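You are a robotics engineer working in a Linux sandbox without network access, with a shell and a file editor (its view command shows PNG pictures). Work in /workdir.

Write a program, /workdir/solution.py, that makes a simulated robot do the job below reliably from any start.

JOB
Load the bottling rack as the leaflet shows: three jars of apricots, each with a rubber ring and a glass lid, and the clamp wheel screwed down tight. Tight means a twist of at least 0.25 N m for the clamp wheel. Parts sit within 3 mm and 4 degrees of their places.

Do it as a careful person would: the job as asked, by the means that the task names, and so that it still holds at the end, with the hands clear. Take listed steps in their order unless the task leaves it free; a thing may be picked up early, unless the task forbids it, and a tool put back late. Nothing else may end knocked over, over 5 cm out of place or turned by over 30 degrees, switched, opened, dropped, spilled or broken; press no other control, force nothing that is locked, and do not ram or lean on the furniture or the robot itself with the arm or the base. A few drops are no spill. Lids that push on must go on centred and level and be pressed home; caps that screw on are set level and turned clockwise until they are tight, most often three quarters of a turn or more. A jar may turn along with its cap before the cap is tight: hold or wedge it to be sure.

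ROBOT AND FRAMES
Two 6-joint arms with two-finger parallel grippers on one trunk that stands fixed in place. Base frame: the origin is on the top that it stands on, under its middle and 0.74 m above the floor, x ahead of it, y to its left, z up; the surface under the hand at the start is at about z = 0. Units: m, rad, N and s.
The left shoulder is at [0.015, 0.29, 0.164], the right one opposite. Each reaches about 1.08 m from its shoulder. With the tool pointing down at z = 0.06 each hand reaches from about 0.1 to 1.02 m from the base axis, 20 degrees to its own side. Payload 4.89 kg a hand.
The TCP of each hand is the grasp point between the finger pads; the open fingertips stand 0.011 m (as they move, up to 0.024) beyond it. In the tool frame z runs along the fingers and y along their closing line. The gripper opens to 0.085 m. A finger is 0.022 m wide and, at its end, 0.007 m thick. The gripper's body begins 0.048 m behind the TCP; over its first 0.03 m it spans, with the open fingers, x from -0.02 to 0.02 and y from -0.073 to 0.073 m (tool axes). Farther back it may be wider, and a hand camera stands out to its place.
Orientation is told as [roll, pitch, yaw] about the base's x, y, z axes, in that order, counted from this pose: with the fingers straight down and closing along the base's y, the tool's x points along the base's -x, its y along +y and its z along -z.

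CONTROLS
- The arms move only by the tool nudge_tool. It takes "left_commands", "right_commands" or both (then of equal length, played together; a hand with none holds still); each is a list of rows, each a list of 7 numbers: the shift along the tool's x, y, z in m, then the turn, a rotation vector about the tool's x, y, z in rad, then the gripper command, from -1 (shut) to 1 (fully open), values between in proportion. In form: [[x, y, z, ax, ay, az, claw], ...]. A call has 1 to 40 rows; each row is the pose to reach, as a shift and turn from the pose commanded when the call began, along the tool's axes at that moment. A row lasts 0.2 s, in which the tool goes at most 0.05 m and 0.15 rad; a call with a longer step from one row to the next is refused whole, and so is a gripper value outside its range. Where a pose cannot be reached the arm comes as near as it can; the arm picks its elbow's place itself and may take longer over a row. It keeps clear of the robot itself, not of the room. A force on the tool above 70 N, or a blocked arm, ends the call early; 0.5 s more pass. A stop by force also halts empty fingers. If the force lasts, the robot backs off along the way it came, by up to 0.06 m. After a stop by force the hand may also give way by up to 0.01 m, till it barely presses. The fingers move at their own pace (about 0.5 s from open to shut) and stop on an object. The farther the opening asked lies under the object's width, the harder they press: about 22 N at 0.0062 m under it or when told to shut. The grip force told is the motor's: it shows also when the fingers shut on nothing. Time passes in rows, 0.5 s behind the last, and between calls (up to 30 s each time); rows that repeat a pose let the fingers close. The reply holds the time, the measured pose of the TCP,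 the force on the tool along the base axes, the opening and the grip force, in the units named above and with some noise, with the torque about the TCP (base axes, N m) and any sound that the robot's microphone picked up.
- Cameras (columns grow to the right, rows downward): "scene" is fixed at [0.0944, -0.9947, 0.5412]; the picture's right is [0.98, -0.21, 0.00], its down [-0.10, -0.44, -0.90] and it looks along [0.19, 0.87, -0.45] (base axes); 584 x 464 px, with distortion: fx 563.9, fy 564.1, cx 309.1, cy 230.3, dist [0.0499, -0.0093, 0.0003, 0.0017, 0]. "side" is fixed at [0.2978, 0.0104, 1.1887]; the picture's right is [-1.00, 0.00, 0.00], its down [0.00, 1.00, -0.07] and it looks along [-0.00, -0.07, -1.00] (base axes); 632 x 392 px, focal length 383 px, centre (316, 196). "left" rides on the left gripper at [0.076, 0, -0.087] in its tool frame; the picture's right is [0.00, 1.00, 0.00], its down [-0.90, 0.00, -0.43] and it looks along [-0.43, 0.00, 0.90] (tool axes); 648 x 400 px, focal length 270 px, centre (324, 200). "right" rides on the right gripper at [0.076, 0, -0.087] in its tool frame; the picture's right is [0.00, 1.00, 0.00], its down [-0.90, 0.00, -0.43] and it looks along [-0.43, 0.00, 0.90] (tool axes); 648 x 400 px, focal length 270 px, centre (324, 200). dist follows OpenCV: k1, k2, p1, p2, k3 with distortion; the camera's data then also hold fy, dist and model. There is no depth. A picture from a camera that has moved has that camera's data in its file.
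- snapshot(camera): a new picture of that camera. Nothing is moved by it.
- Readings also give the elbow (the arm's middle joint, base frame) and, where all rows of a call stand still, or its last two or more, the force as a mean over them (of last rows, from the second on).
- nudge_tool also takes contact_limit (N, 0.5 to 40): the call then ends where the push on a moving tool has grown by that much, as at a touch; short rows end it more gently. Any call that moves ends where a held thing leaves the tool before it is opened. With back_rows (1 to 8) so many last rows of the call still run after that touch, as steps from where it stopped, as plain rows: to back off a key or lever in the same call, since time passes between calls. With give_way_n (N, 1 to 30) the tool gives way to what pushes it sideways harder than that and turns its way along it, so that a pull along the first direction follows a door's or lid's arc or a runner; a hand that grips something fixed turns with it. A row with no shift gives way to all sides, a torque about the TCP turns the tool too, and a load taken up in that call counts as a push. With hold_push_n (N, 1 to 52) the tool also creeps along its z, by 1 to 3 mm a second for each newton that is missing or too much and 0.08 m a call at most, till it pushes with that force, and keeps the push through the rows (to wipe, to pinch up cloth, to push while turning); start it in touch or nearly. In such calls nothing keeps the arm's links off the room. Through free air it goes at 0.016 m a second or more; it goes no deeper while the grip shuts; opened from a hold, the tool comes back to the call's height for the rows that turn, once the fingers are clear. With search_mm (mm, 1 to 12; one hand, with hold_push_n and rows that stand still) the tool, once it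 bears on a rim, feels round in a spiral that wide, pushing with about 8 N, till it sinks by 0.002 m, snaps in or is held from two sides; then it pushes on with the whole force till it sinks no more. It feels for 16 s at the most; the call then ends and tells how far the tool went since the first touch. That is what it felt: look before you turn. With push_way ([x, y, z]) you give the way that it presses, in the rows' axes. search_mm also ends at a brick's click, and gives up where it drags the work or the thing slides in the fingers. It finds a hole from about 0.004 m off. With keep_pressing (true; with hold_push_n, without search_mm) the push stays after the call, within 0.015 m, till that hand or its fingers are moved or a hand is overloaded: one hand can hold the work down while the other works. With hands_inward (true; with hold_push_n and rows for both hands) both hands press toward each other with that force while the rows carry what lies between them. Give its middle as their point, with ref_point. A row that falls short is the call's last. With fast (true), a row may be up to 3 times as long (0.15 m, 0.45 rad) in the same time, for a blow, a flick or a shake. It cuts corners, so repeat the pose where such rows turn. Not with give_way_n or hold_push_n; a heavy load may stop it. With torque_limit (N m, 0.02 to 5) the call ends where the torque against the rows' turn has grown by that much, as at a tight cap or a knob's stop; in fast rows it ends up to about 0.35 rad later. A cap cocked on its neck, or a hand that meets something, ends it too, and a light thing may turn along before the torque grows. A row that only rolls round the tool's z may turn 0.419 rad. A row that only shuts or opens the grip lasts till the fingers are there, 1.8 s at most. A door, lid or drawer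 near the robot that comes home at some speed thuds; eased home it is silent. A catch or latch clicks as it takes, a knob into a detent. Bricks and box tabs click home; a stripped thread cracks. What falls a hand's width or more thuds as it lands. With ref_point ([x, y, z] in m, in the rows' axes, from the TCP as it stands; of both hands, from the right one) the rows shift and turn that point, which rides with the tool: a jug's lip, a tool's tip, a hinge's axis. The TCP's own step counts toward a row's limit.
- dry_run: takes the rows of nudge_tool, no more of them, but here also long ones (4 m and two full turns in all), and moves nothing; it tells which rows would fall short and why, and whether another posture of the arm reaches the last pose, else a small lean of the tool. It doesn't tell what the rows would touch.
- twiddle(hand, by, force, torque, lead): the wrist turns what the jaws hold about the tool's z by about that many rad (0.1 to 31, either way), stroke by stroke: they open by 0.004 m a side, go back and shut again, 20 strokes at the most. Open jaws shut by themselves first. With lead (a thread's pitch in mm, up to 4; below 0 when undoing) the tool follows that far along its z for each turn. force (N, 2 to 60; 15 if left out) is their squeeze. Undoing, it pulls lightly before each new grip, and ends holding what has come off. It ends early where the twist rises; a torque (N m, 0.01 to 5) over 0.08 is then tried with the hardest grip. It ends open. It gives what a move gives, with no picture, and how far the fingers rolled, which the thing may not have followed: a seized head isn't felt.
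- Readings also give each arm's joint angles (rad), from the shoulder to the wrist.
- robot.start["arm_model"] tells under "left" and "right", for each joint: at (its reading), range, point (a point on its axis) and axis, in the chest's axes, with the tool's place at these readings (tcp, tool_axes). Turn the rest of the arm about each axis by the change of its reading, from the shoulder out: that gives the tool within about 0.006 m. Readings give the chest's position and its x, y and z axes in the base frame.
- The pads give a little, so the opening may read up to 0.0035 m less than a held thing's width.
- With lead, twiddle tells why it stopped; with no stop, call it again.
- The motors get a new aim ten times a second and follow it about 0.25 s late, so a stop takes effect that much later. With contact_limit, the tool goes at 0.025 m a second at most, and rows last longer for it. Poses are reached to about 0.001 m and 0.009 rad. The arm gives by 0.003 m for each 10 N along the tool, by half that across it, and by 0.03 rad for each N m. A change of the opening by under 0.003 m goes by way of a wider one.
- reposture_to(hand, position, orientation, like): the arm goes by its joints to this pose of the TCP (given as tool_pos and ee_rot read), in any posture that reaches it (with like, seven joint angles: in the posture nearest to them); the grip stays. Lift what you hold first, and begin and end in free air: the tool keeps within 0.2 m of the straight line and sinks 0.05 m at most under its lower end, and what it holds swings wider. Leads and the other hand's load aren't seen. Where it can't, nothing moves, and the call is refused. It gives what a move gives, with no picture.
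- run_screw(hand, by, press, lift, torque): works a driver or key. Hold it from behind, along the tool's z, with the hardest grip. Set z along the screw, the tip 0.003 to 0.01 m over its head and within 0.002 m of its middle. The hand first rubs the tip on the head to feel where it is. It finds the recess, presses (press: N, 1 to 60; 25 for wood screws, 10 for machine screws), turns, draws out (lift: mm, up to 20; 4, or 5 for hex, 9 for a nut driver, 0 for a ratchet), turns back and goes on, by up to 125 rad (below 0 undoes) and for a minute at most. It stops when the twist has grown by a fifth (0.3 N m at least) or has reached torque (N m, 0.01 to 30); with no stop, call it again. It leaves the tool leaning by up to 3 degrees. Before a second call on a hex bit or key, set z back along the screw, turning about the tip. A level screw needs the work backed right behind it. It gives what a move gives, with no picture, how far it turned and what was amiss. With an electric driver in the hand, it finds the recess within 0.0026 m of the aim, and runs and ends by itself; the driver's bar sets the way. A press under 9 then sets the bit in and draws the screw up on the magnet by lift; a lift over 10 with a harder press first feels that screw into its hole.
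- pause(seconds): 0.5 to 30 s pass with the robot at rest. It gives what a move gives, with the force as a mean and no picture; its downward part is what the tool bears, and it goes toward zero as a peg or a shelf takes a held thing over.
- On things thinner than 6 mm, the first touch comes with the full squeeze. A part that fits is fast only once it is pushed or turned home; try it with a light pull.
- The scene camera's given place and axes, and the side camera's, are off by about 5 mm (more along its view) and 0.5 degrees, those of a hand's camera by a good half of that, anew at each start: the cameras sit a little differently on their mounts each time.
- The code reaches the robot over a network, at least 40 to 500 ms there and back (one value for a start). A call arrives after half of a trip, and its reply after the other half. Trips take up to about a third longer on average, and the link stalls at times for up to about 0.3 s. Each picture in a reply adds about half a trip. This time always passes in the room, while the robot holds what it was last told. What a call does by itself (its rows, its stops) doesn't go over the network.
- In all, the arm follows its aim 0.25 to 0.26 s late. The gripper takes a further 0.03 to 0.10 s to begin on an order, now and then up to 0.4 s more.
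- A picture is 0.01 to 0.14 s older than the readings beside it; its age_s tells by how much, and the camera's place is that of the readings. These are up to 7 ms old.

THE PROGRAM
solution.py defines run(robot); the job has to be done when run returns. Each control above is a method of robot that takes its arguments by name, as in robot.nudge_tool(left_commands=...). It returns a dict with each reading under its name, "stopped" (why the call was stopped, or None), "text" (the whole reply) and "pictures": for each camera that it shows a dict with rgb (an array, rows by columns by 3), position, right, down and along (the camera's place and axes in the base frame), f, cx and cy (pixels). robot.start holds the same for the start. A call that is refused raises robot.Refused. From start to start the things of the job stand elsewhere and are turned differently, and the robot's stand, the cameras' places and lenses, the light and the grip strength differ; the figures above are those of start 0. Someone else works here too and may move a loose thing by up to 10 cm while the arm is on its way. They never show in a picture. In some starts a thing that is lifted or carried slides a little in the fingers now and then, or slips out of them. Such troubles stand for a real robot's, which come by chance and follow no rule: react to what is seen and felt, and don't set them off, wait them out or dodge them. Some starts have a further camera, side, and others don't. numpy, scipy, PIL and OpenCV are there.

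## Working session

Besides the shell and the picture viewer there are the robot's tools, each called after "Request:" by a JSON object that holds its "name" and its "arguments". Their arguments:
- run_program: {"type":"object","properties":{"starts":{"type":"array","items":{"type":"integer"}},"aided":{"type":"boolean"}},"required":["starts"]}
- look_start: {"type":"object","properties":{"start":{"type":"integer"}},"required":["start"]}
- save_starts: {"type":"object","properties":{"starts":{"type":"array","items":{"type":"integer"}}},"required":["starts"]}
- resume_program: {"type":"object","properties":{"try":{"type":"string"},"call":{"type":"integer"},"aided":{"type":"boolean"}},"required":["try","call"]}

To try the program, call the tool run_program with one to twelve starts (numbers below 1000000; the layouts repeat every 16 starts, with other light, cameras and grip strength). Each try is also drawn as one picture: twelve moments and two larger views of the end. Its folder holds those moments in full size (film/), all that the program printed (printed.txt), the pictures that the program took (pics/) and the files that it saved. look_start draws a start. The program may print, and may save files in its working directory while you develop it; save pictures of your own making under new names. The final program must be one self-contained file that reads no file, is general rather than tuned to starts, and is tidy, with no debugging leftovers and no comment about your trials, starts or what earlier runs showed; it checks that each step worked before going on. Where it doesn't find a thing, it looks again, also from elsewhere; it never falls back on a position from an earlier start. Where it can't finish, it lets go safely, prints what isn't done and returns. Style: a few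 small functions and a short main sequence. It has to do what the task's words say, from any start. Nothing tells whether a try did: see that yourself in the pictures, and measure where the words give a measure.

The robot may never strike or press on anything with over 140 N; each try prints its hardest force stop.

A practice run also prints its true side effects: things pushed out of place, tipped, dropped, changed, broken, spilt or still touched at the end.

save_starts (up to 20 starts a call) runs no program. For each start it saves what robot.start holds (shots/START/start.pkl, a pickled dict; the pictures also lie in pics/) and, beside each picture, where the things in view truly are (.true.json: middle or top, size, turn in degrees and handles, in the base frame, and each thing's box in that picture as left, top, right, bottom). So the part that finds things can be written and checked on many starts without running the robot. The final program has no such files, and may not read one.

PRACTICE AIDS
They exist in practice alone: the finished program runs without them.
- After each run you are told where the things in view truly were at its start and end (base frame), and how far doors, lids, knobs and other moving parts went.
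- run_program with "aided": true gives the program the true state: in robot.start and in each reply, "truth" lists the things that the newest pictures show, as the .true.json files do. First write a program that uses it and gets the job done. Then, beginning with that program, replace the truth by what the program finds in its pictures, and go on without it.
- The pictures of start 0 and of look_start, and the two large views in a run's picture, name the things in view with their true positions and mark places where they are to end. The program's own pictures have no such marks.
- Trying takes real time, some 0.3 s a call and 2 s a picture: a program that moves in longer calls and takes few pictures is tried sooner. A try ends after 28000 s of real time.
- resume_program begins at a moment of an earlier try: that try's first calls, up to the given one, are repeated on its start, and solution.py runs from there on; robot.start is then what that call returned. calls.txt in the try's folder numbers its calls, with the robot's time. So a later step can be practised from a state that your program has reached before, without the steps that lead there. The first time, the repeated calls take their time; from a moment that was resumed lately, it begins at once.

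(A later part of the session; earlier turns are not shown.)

View /workdir/dev/layouts.png

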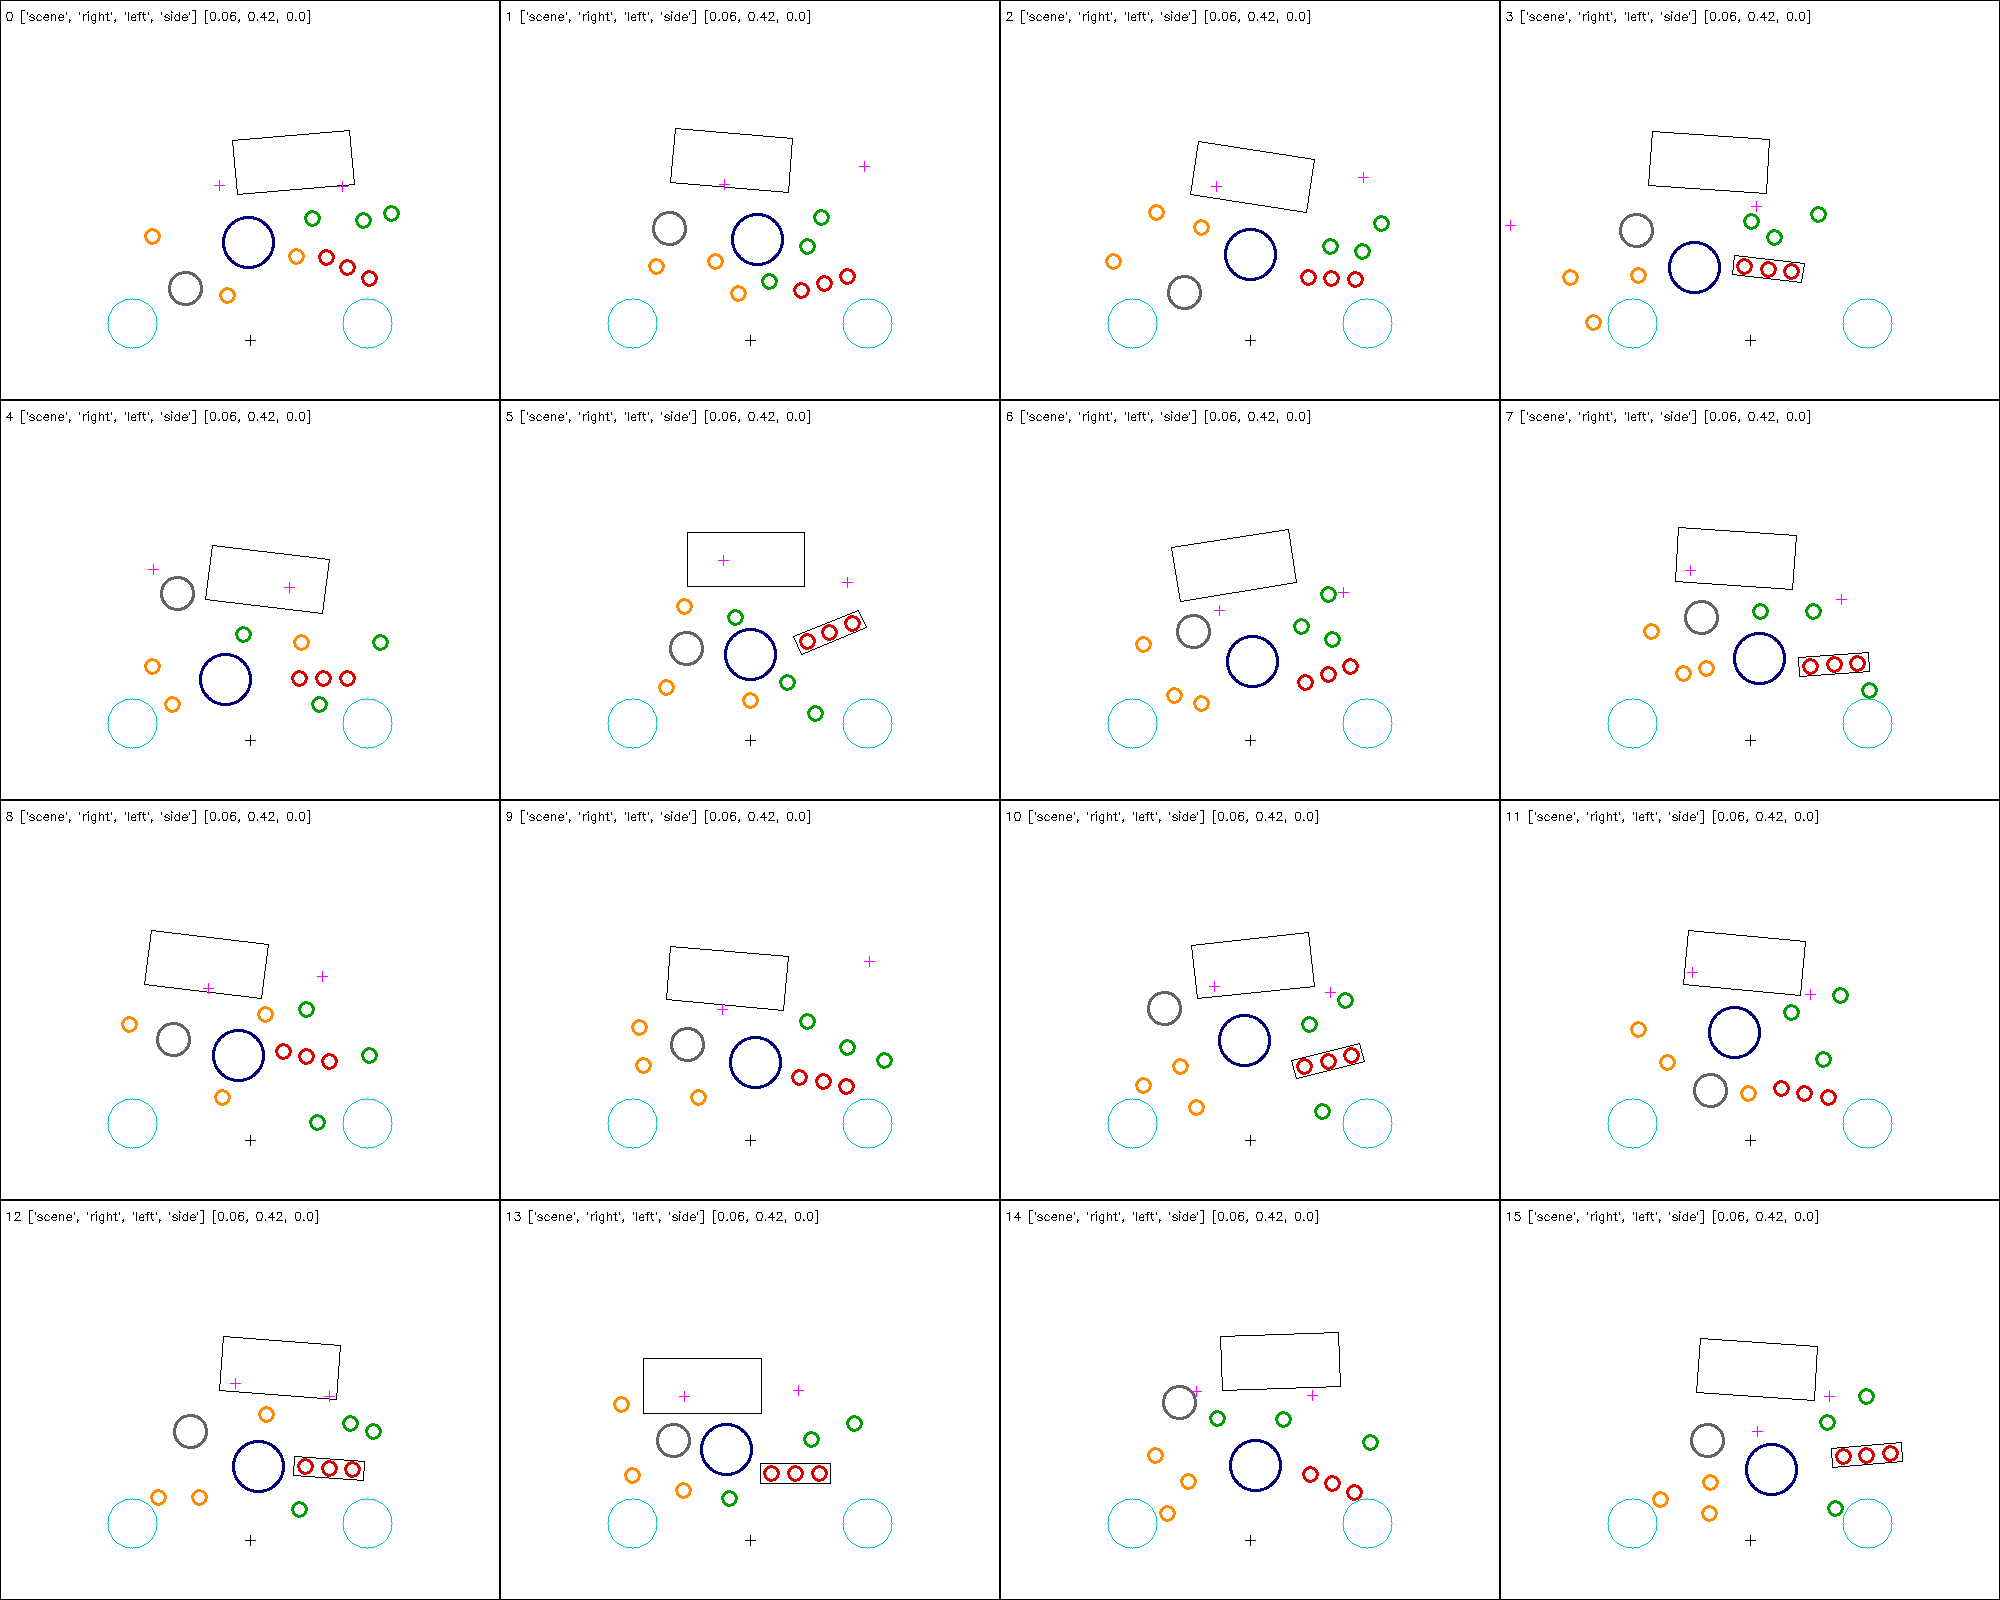

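View /workdir/dev/all_scene.png

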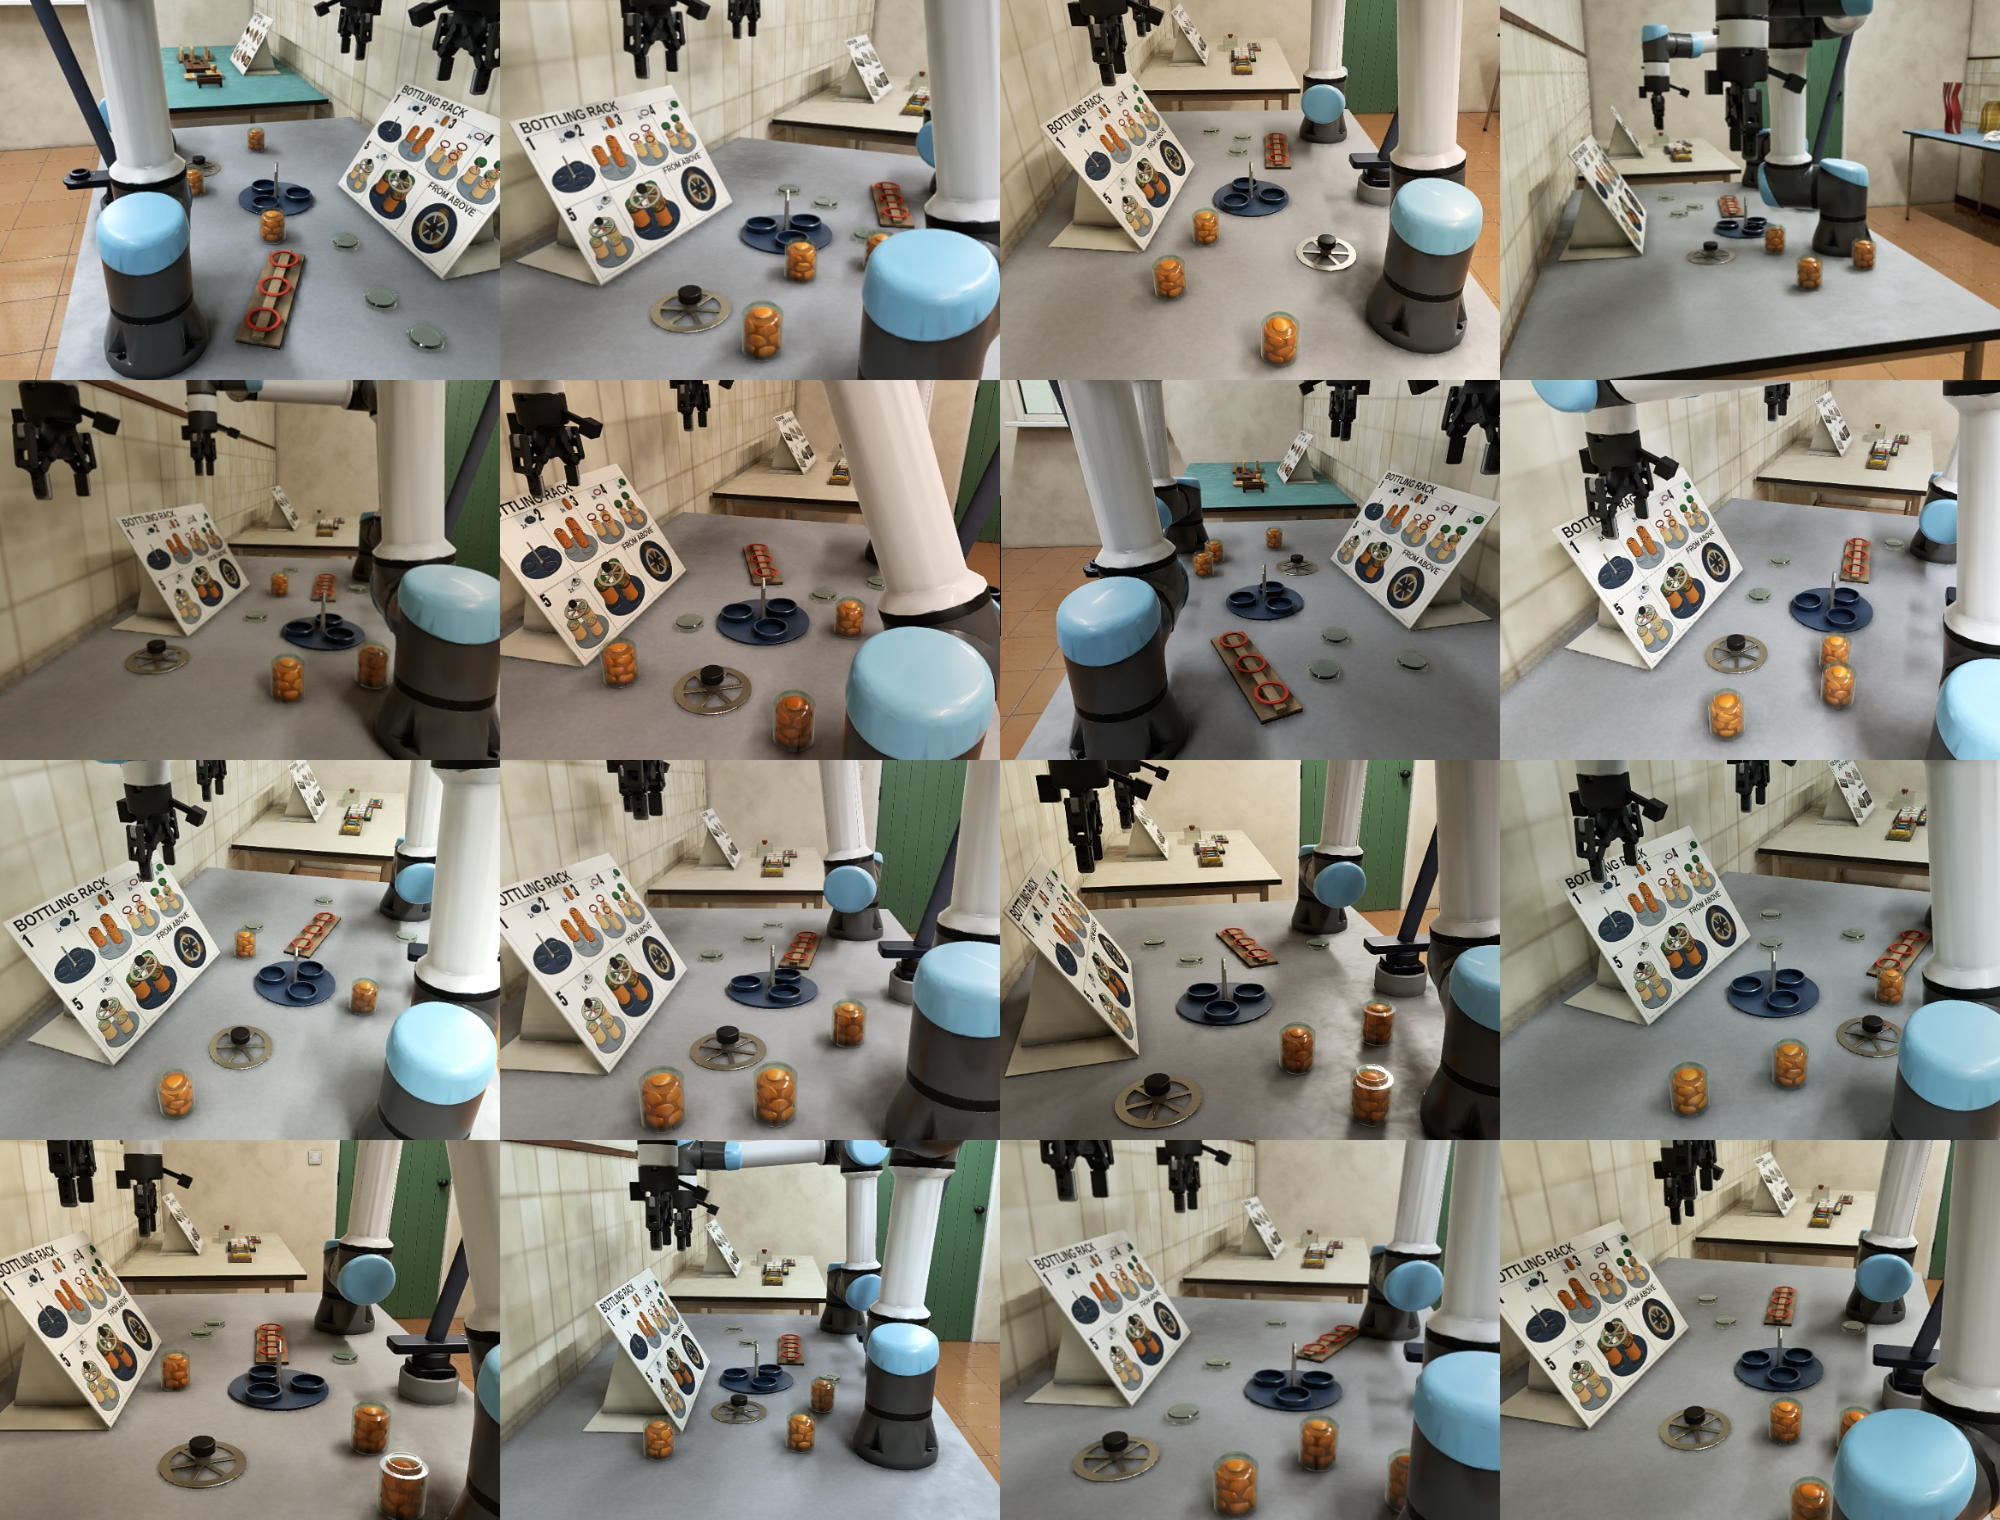

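View /workdir/dev/all_side.png

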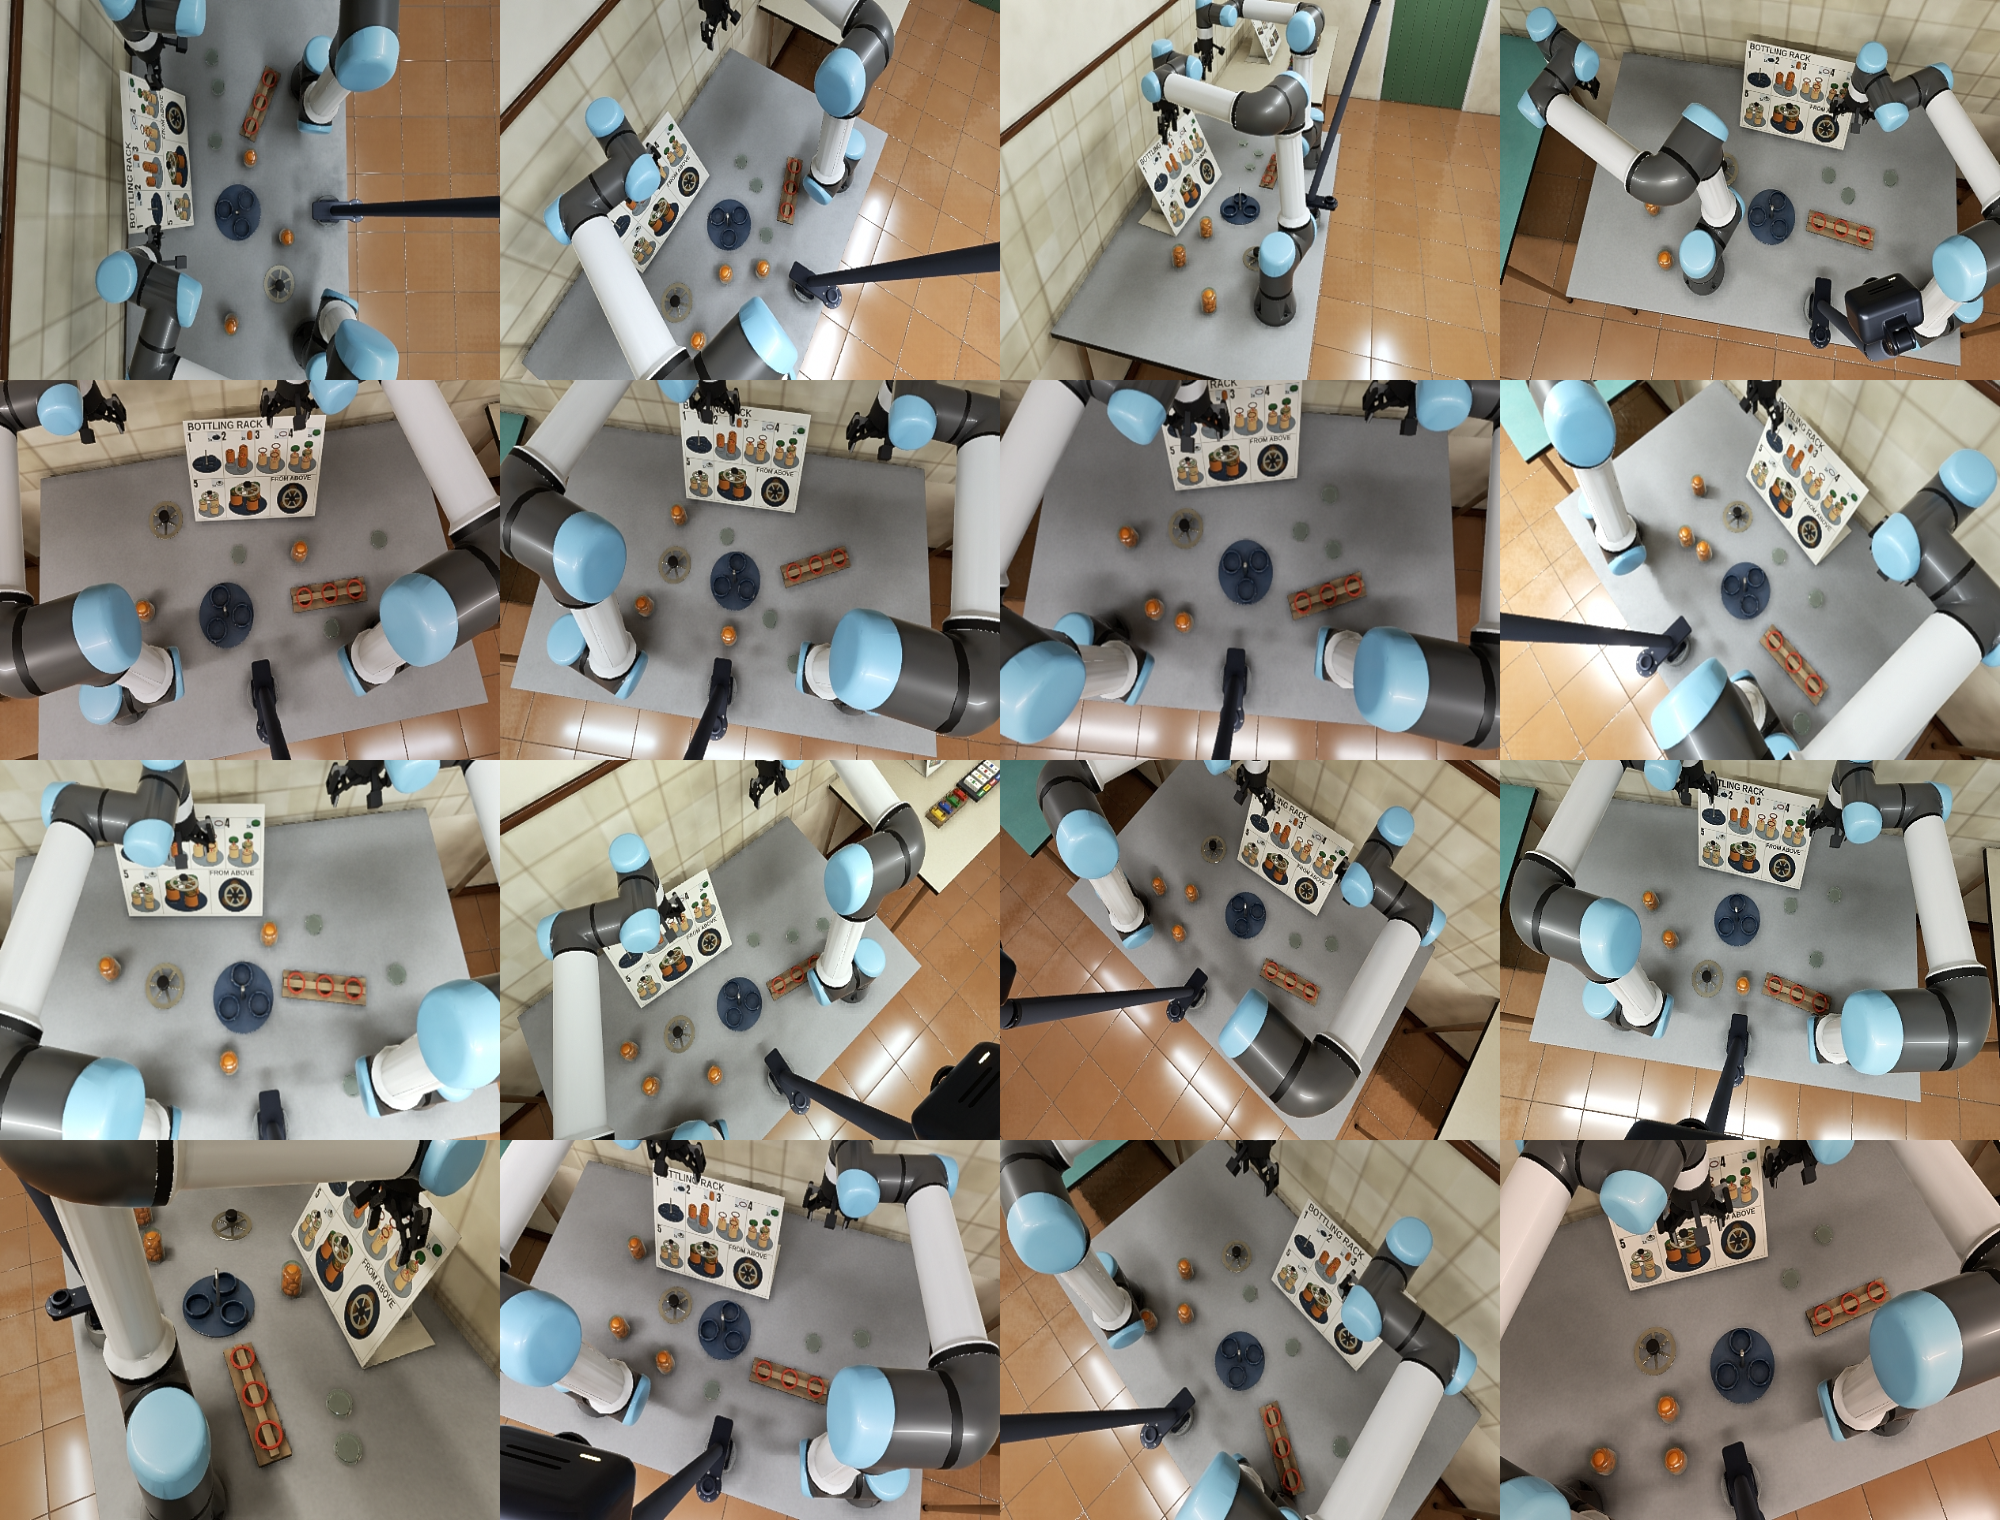

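```bash
cd /workdir; python3 -c "
import cv2, numpy as np
a=cv2.imread('shots/1/pics/000_scene.png')[90:360,0:290]
b=cv2.imread('shots/0/pics/000_right.png')[90:340,290:648][::-1,::-1]
a=cv2.resize(a,None,fx=3.4,fy=3.4,interpolation=cv2.INTER_CUBIC)
b=cv2.resize(b,None,fx=3.4,fy=3.4,interpolation=cv2.INTER_CUBIC)
cv2.imwrite('dev/l1.png',a);cv2.imwrite('dev/l2.png',b)
"
```

```text
(no output)
```

View /workdir/dev/l1.png

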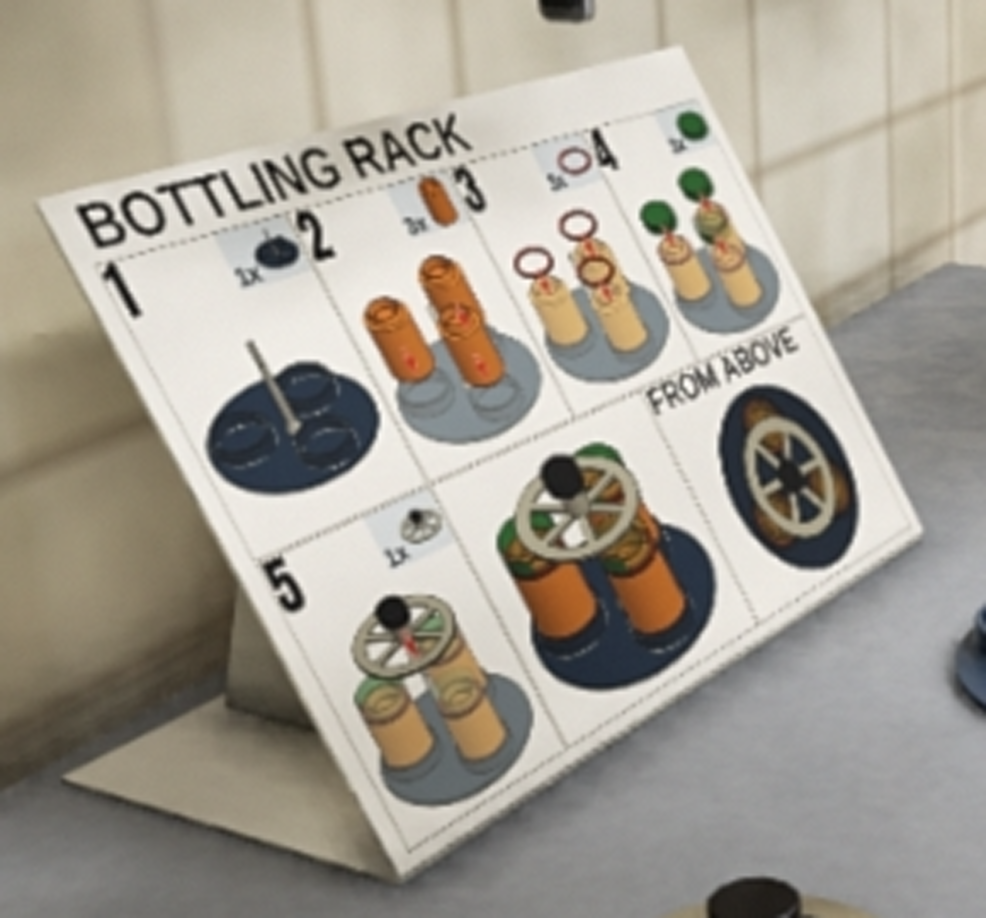

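View /workdir/dev/l2.png

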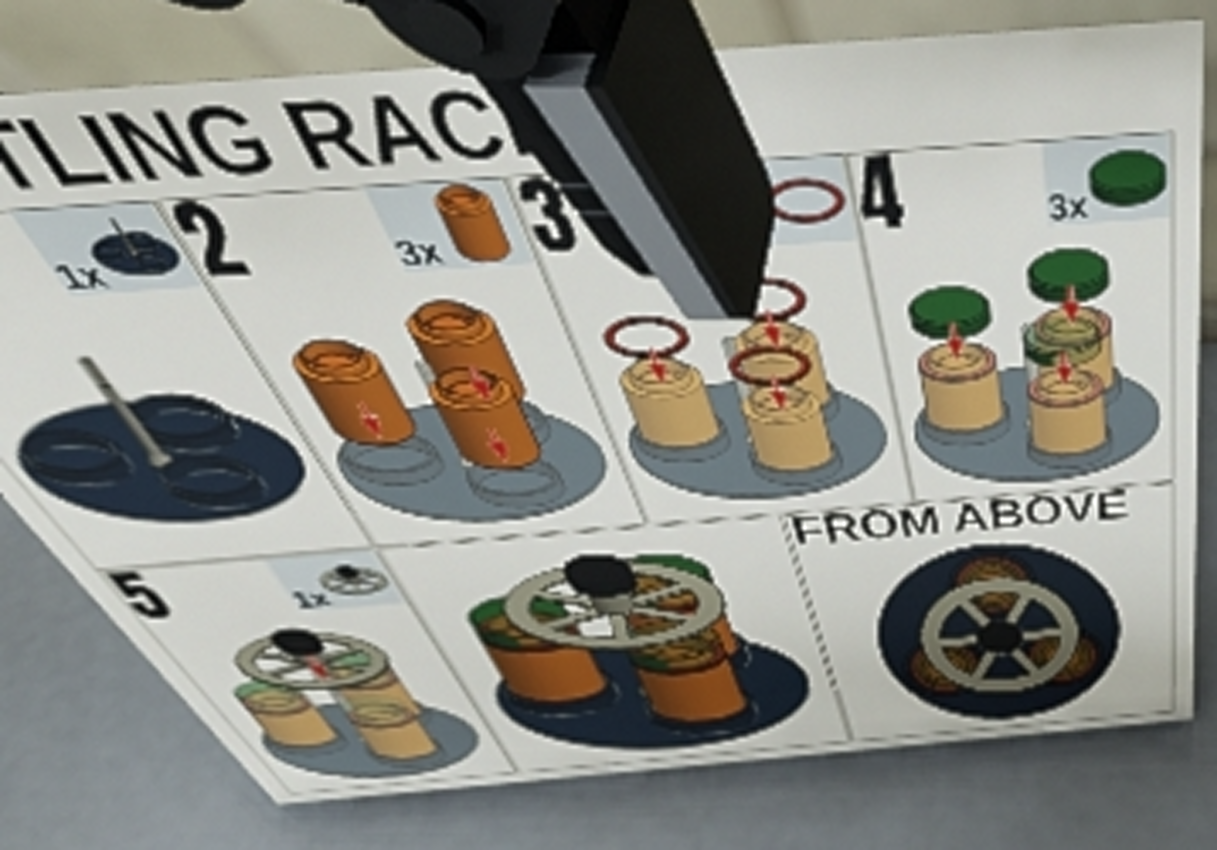

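```bash
cd /workdir; cat > dev/base.py <<'E'
import numpy as np, pickle, time
from scipy.spatial.transform import Rotation as Rot
DOWN = np.diag([-1.0, 1.0, -1.0])
def rot_of(rpy): return Rot.from_euler('xyz', rpy).as_matrix() @ DOWN
def down(yaw, pitch=0.0): return rot_of([0, pitch, yaw])
class Arm:
    def __init__(s, robot, name):
        s.r, s.n = robot, name
        s.last = robot.start
        s.grip = 1.0
        s.sync()
    def meas(s): return np.array(s.last[s.n+'_tool_pos']), rot_of(s.last[s.n+'_ee_rot'])
    def sync(s): s.p, s.R = s.meas()
    def rows(s, poses, step=0.045, turn=0.14):
        rows=[]; p0,R0=s.p,s.R
        for p,R in poses:
            p=np.array(p,float)
            rv=Rot.from_matrix(R0.T@R).as_rotvec()
            n=max(1,int(np.ceil(max(np.linalg.norm(p-p0)/step,np.linalg.norm(rv)/turn))))
            for k in range(1,n+1):
                rows.append((p0+(p-p0)*k/n, R0@Rot.from_rotvec(rv*k/n).as_matrix()))
            p0,R0=p,R
        return rows
    def go(s, *poses, grip=None, step=0.045, hold=0, **kw):
        if grip is not None: s.grip=grip
        rows=s.rows(poses,step); rows+=rows[-1:]*hold
        while rows:
            part,rows=rows[:20],rows[20:]
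            cmd=[[*map(float,s.R.T@(p-s.p)),*map(float,Rot.from_matrix(s.R.T@R).as_rotvec()),s.grip] for p,R in part]
            s.last=s.r.nudge_tool(**{s.n+'_commands':cmd},**kw)
            s.p,s.R=part[-1]
            if s.last['stopped']:
                print('STOPPED',s.last['stopped']); s.sync(); break
        return s.last
    def err(s):
        p,R=s.meas()
        return np.round((p-s.p)*1000,2), np.round(Rot.from_matrix(R@s.R.T).as_rotvec(),4)
def things(reply,name): return [np.array(t['centre']) for t in reply['truth'] if t['name']==name]
E
cat > dev/ex1.py <<'E'
def run(robot):
    print(robot.start['truth'] if isinstance(robot.start['truth'],list) else type(robot.start['truth']))
    L,R=Arm(robot,'left'),Arm(robot,'right')
    st=things(robot.start,'iron jar stand')[0]
    t=time.time()
    r=L.go(([0.40,0.1,0.33],down(0)))
    print(time.time()-t, r['text'], list(r), list(r['pictures']), L.err())
    r=robot.snapshot(camera='left'); print(r['text'],list(r),list(r['pictures']))
    r=robot.dry_run(left_commands=[[0.3,0.5,0.2,0,0,0,1]]); print(r['text'],list(r))
    r=robot.dry_run(left_commands=[[0.1,0.0,0.2,0,0,0,1]]); print(r['text'],list(r))
    def look(A,p,yaw=0,pitch=0):
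        r=A.go((p,down(yaw,pitch)),hold=1)
        print(A.n,np.round(p,3),A.err(),r['time_s'],list(r['pictures']))
        if A.n not in r['pictures']: robot.snapshot(camera=A.n)
    look(L,[st[0],st[1],0.2])
    look(L,[st[0],st[1],0.135])
    look(L,[st[0]-0.1,st[1],0.135],0,0)
    look(L,[st[0],st[1]+0.12,0.12],-1.57,-0.6)
    look(L,[0.368,0.347,0.2])
    look(L,[0.368,0.347,0.10])
    look(L,[0.368,0.347-0.06,0.10],1.57,-0.5)
    look(L,[0.368,0.347-0.06,0.05],1.57,-0.8)
    look(L,[0.368,0.2,0.2],0,0)
    look(L,[0.185,0.23,0.2],-1.57,0)
    look(L,[0.185,0.23,0.09],-1.57,0)
    look(L,[0.185,0.23,0.25],-1.57,0)
    look(L,[0.40,0.35,0.3],0,0)
    look(R,[0.425,-0.404,0.2])
    look(R,[0.425,-0.404,0.06])
    look(R,[0.425,-0.404,0.03])
    look(R,[0.425,-0.404,0.15])
    look(R,[0.258,-0.349,0.15],0.4)
    look(R,[0.294,-0.272,0.06],1.13)
    look(R,[0.294,-0.272,0.25],1.13)
E
cat dev/base.py dev/ex1.py > solution.py
```

```text
(no output)
```

Request:
{"name": "run_program", "arguments": {"starts": [0], "aided": true}}

```text
start 0: the program ran to its end; ended at 53 s after 44 calls; force stops 0; side effects: none; picture: runs/002_start0/film.png
truly, at the start (base frame, m): iron jar stand middle [0.346, 0.005, 0.05], turned -101.0 degrees; jar of apricots middle [0.297, -0.167, 0.034], turned -14.0 degrees; rubber ring middle [0.294, -0.272, 0.019], turned -115.0 degrees; glass lid middle [0.425, -0.404, 0.007], turned 126.0 degrees; jar of apricots middle [0.368, 0.347, 0.034], turned -65.0 degrees; rubber ring middle [0.258, -0.349, 0.019], turned -115.0 degrees; glass lid middle [0.433, -0.223, 0.007], turned -95.0 degrees; jar of apricots middle [0.158, 0.081, 0.034], turned 5.0 degrees; rubber ring middle [0.221, -0.426, 0.019], turned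 -115.0 degrees; glass lid middle [0.452, -0.503, 0.007], turned 159.0 degrees; clamp wheel middle [0.185, 0.23, 0.018], turned -99.0 degrees; leaflet middle [0.633, -0.155, 0.133], turned -85.0 degrees
truly, at the end (base frame, m): iron jar stand middle [0.399, -0.04, 0.05], turned -98.0 degrees; jar of apricots middle [0.297, -0.167, 0.034], turned -14.0 degrees; rubber ring middle [0.294, -0.272, 0.019], turned -115.0 degrees; glass lid middle [0.425, -0.404, 0.007], turned 126.0 degrees; jar of apricots middle [0.368, 0.347, 0.034], turned -65.0 degrees; rubber ring middle [0.258, -0.349, 0.019], turned -115.0 degrees; glass lid middle [0.433, -0.223, 0.007], turned -95.0 degrees; jar of apricots middle [0.158, 0.081, 0.034], turned 5.0 degrees; rubber ring middle [0.221, -0.426, 0.019], turned -115.0 degrees; glass lid middle [0.452, -0.503, 0.007], turned 159.0 degrees; clamp wheel middle [0.185, 0.23, 0.018], turned -99.0 degrees; ring rest middle [0.258, -0.349, 0.009], turned -115.0 degrees; leaflet middle [0.633, -0.155, 0.133], turned -85.0 degrees
ow', "left joints allow a turn about the tool's z of", 'chest position', 'chest axes', 'truth', 'pictures'] [] (array([ 0. ,  0. , -0.2]), array([ 0.   , -0.003,  0.002]))
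taken ['stopped', 'text', 'taken', 'truth', 'pictures'] ['left']
left hand would fall short: row 1 (row 1: the arm would meet the robot's body; short by 0.267 m and 0.0 rad; no clear posture reaches the last pose from here; it does with the tool turned by [-0.262, 0.0, 0.0] rad about the base axes) ['stopped', 'text', 'left hand would fall short', 'truth', 'pictures']
every row is in reach ['stopped', 'text', 'every row is in reach', 'truth', 'pictures']
left [0.346 0.005 0.2  ] (array([-0.8,  0.2,  0.2]), array([0.   , 0.   , 0.002])) 4.1 []
left [0.346 0.005 0.135] (array([-1. ,  0.3, -0.3]), array([0.   , 0.   , 0.001])) 5.7 []
left [0.246 0.005 0.135] (array([-0.3,  0.1, -0.3]), array([ 0.   , -0.002,  0.002])) 7.6 []
left [0.346 0.125 0.12 ] (array([ 0.3, -0.2,  0.5]), array([-0.004 , -0.0017,  0.0021])) 11.3 []
left [0.368 0.347 0.2  ] (array([ 0.8, -0.1, -0.3]), array([ 0.   ,  0.002, -0.   ])) 15.0 []
left [0.368 0.347 0.1  ] (array([ 1.2,  0.6, -0.9]), array([ 0.002,  0.002, -0.002])) 16.9 []
left [0.368 0.287 0.1  ] (array([ 0.3, -0.1, -0.4]), array([ 0.001 , -0.0018, -0.003 ])) 20.6 []
left [0.368 0.287 0.05 ] (array([0.4, 0. , 0. ]), array([-0.004 ,  0.0021, -0.0009])) 22.5 []
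left [0.368 0.2   0.2  ] (array([-0.1,  0. ,  0.3]), array([-0.002, -0.002, -0.   ])) 26.4 []
left [0.185 0.23  0.2  ] (array([ 0.2,  0.7, -0.6]), array([-0.004,  0.   , -0.003])) 30.1 []
left [0.185 0.23  0.09 ] (array([0.3, 1.2, 0. ]), array([-0.004,  0.002, -0.003])) 31.9 []
left [0.185 0.23  0.25 ] (array([ 0.4,  0.4, -0.2]), array([-0.004, -0.   , -0.001])) 34.0 []
left [0.4  0.35 0.3 ] (array([ 1.1, -0.5, -0.3]), array([-0.003, -0.002, -0.005])) 37.7 []
right [ 0.425 -0.404  0.2  ] (array([-0.8, -0.4, -0.3]), array([0., 0., 0.])) 40.0 []
right [ 0.425 -0.404  0.06 ] (array([-0.1, -0.7, -0.9]), array([0.   , 0.   , 0.002])) 42.0 []
right [ 0.425 -0.404  0.03 ] (array([-0.6, -0.8, -0.3]), array([0., 0., 0.])) 43.5 []
right [ 0.425 -0.404  0.15 ] (array([-0.4, -0.8, -0.7]), array([0., 0., 0.])) 45.3 []
right [ 0.258 -0.349  0.15 ] (array([ 0.4,  0.1, -1.2]), array([-0.0011, -0.0026, -0.    ])) 47.4 []
right [ 0.294 -0.272  0.06 ] (array([ 0.2, -0.1, -0.1]), array([ 0.0049,  0.001 , -0.001 ])) 49.9 []
right [ 0.294 -0.272  0.25 ] (array([-0.8, -0.3, -0.6]), array([-0.0009,  0.0004, -0.001 ])) 52.1 []
```

```bash
cd /workdir; ls runs/002_start0 runs/002_start0/pics; head -c 4500 runs/002_start0/printed.txt | tail -c 2200; cat runs/002_start0/calls.txt | head -12 | cut -c1-250; cat > dev/mos.py <<'E'
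import sys, cv2, numpy as np
out=sys.argv[1]; cols=int(sys.argv[2]); sc=float(sys.argv[3])
ims=[]
for f in sys.argv[4:]:
    im=cv2.imread(f); im=cv2.resize(im,(int(648*sc),int(400*sc)),interpolation=cv2.INTER_AREA if sc<1 else cv2.INTER_CUBIC)
    cv2.putText(im,'/'.join(f.split('/')[-3::2]),(5,15),0,.45,(0,255,255),1); ims.append(im)
while len(ims)%cols: ims.append(np.zeros_like(ims[0]))
cv2.imwrite(out,np.vstack([np.hstack(ims[r:r+cols]) for r in range(0,len(ims),cols)]))
E
python3 dev/mos.py dev/m.png 3 1 $(ls runs/002_start0/pics/*left.png | tail -n +2 | head -12); python3 dev/mos.py dev/m2.png 3 1 $(ls runs/002_start0/pics/*right.png | tail -n 7|head -6)
```

```text
runs/002_start0:
calls.txt
film
film.png
pics
printed.txt
solution.py

runs/002_start0/pics:
000_left.json
000_left.png
000_right.json
000_right.png
000_scene.json
000_scene.png
000_side.json
000_side.png
002_left.json
002_left.png
006_left.json
006_left.png
009_left.json
009_left.png
011_left.json
011_left.png
014_left.json
014_left.png
016_left.json
016_left.png
019_left.json
019_left.png
021_left.json
021_left.png
024_left.json
024_left.png
026_left.json
026_left.png
029_left.json
029_left.png
031_left.json
031_left.png
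033_left.json
033_left.png
036_left.json
036_left.png
038_right.json
038_right.png
040_right.json
040_right.png
043_right.json
043_right.png
045_right.json
045_right.png
047_right.json
047_right.png
050_right.json
050_right.png
052_right.json
052_right.png
.091]
right_elbow: [0.0487, -0.4127, 0.5914]
left joints allow a turn about the tool's z of: [3.491, -2.443]
chest position: [0.0002, -0.0001, 0.1641]
chest axes: [[1.0, 0.0, 0.0], [0.0, 1.0, 0.0], [0.0, 0.0, 1.0]] ['stopped', 'text', 'time_s', 'left_tool_pos', 'left_ee_rot', 'left_wrist_force', 'left_ft_torque', 'left_grip_width', 'left_finger_force', 'left_joint angles', 'left_elbow', 'right_tool_pos', 'right_ee_rot', 'right_wrist_force', 'right_ft_torque', 'right_grip_width', 'right_finger_force', 'right_joint angles', 'right_elbow', "left joints allow a turn about the tool's z of", 'chest position', 'chest axes', 'truth', 'pictures'] [] (array([ 0. ,  0. , -0.2]), array([ 0.   , -0.003,  0.002]))
taken ['stopped', 'text', 'taken', 'truth', 'pictures'] ['left']
left hand would fall short: row 1 (row 1: the arm would meet the robot's body; short by 0.267 m and 0.0 rad; no clear posture reaches the last pose from here; it does with the tool turned by [-0.262, 0.0, 0.0] rad about the base axes) ['stopped', 'text', 'left hand would fall short', 'truth', 'pictures']
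every row is in reach ['stopped', 'text', 'every row is in reach', 'truth', 'pictures']
left [0.346 0.005 0.2  ] (array([-0.8,  0.2,  0.2]), array([0.   , 0.   , 0.002])) 4.1 []
left [0.346 0.005 0.135] (array([-1. ,  0.3, -0.3]), array([0.   , 0.   , 0.001])) 5.7 []
left [0.246 0.005 0.135] (array([-0.3,  0.1, -0.3]), array([ 0.   , -0.002,  0.002])) 7.6 []
left [0.346 0.125 0.12 ] (array([ 0.3, -0.2,  0.5]), array([-0.004 , -0.0017,  0.0021])) 11.3 []
left [0.368 0.347 0.2  ] (array([ 0.8, -0.1, -0.3]), array([ 0.   ,  0.002, -0.   ])) 15.0 []
left [0.368 0.347 0.1  ] (array([ 1.2,  0.6, -0.9]), array([ 0.002,  0.002, -0.002])) 16.9 []
left [0.368 0.287 0.1  ] (array([ 0.3, -0.1, -0.4]), array([ 0.001 , -0.0018, -0.003 ])) 20.6 []
left [0.368 0.287 0.05 ] (array([0.4, 0. , 0. ]), array([-0.004 ,  0.0021, -0.0009])) 22.5 []
left [0.368 0.2   0.2  ] (array([-0.1,  0. ,  0.3]), array([-0.002, -0.002, -0.   ])) 26.4 []
left [0.185 0.23  0.2  ] (array([ 0.2,  0.7, -0.6]), array([-0.004,  0.   , -0.003])) 30.1 []
left [0.185 0.23  0.09 ] (array([0.3, 1.2, 0. ]), array([-0.004,  0.002, -0.003])) 31.9 []
lef1 1.5 s nudge_tool
2 1.7 s snapshot
3 2.1 s dry_run
4 2.3 s dry_run
5 4.1 s nudge_tool
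6 4.3 s snapshot
7 5.7 s nudge_tool
8 6.0 s snapshot
9 7.6 s nudge_tool
10 7.9 s snapshot
11 11.3 s nudge_tool
12 11.6 s snapshot
```

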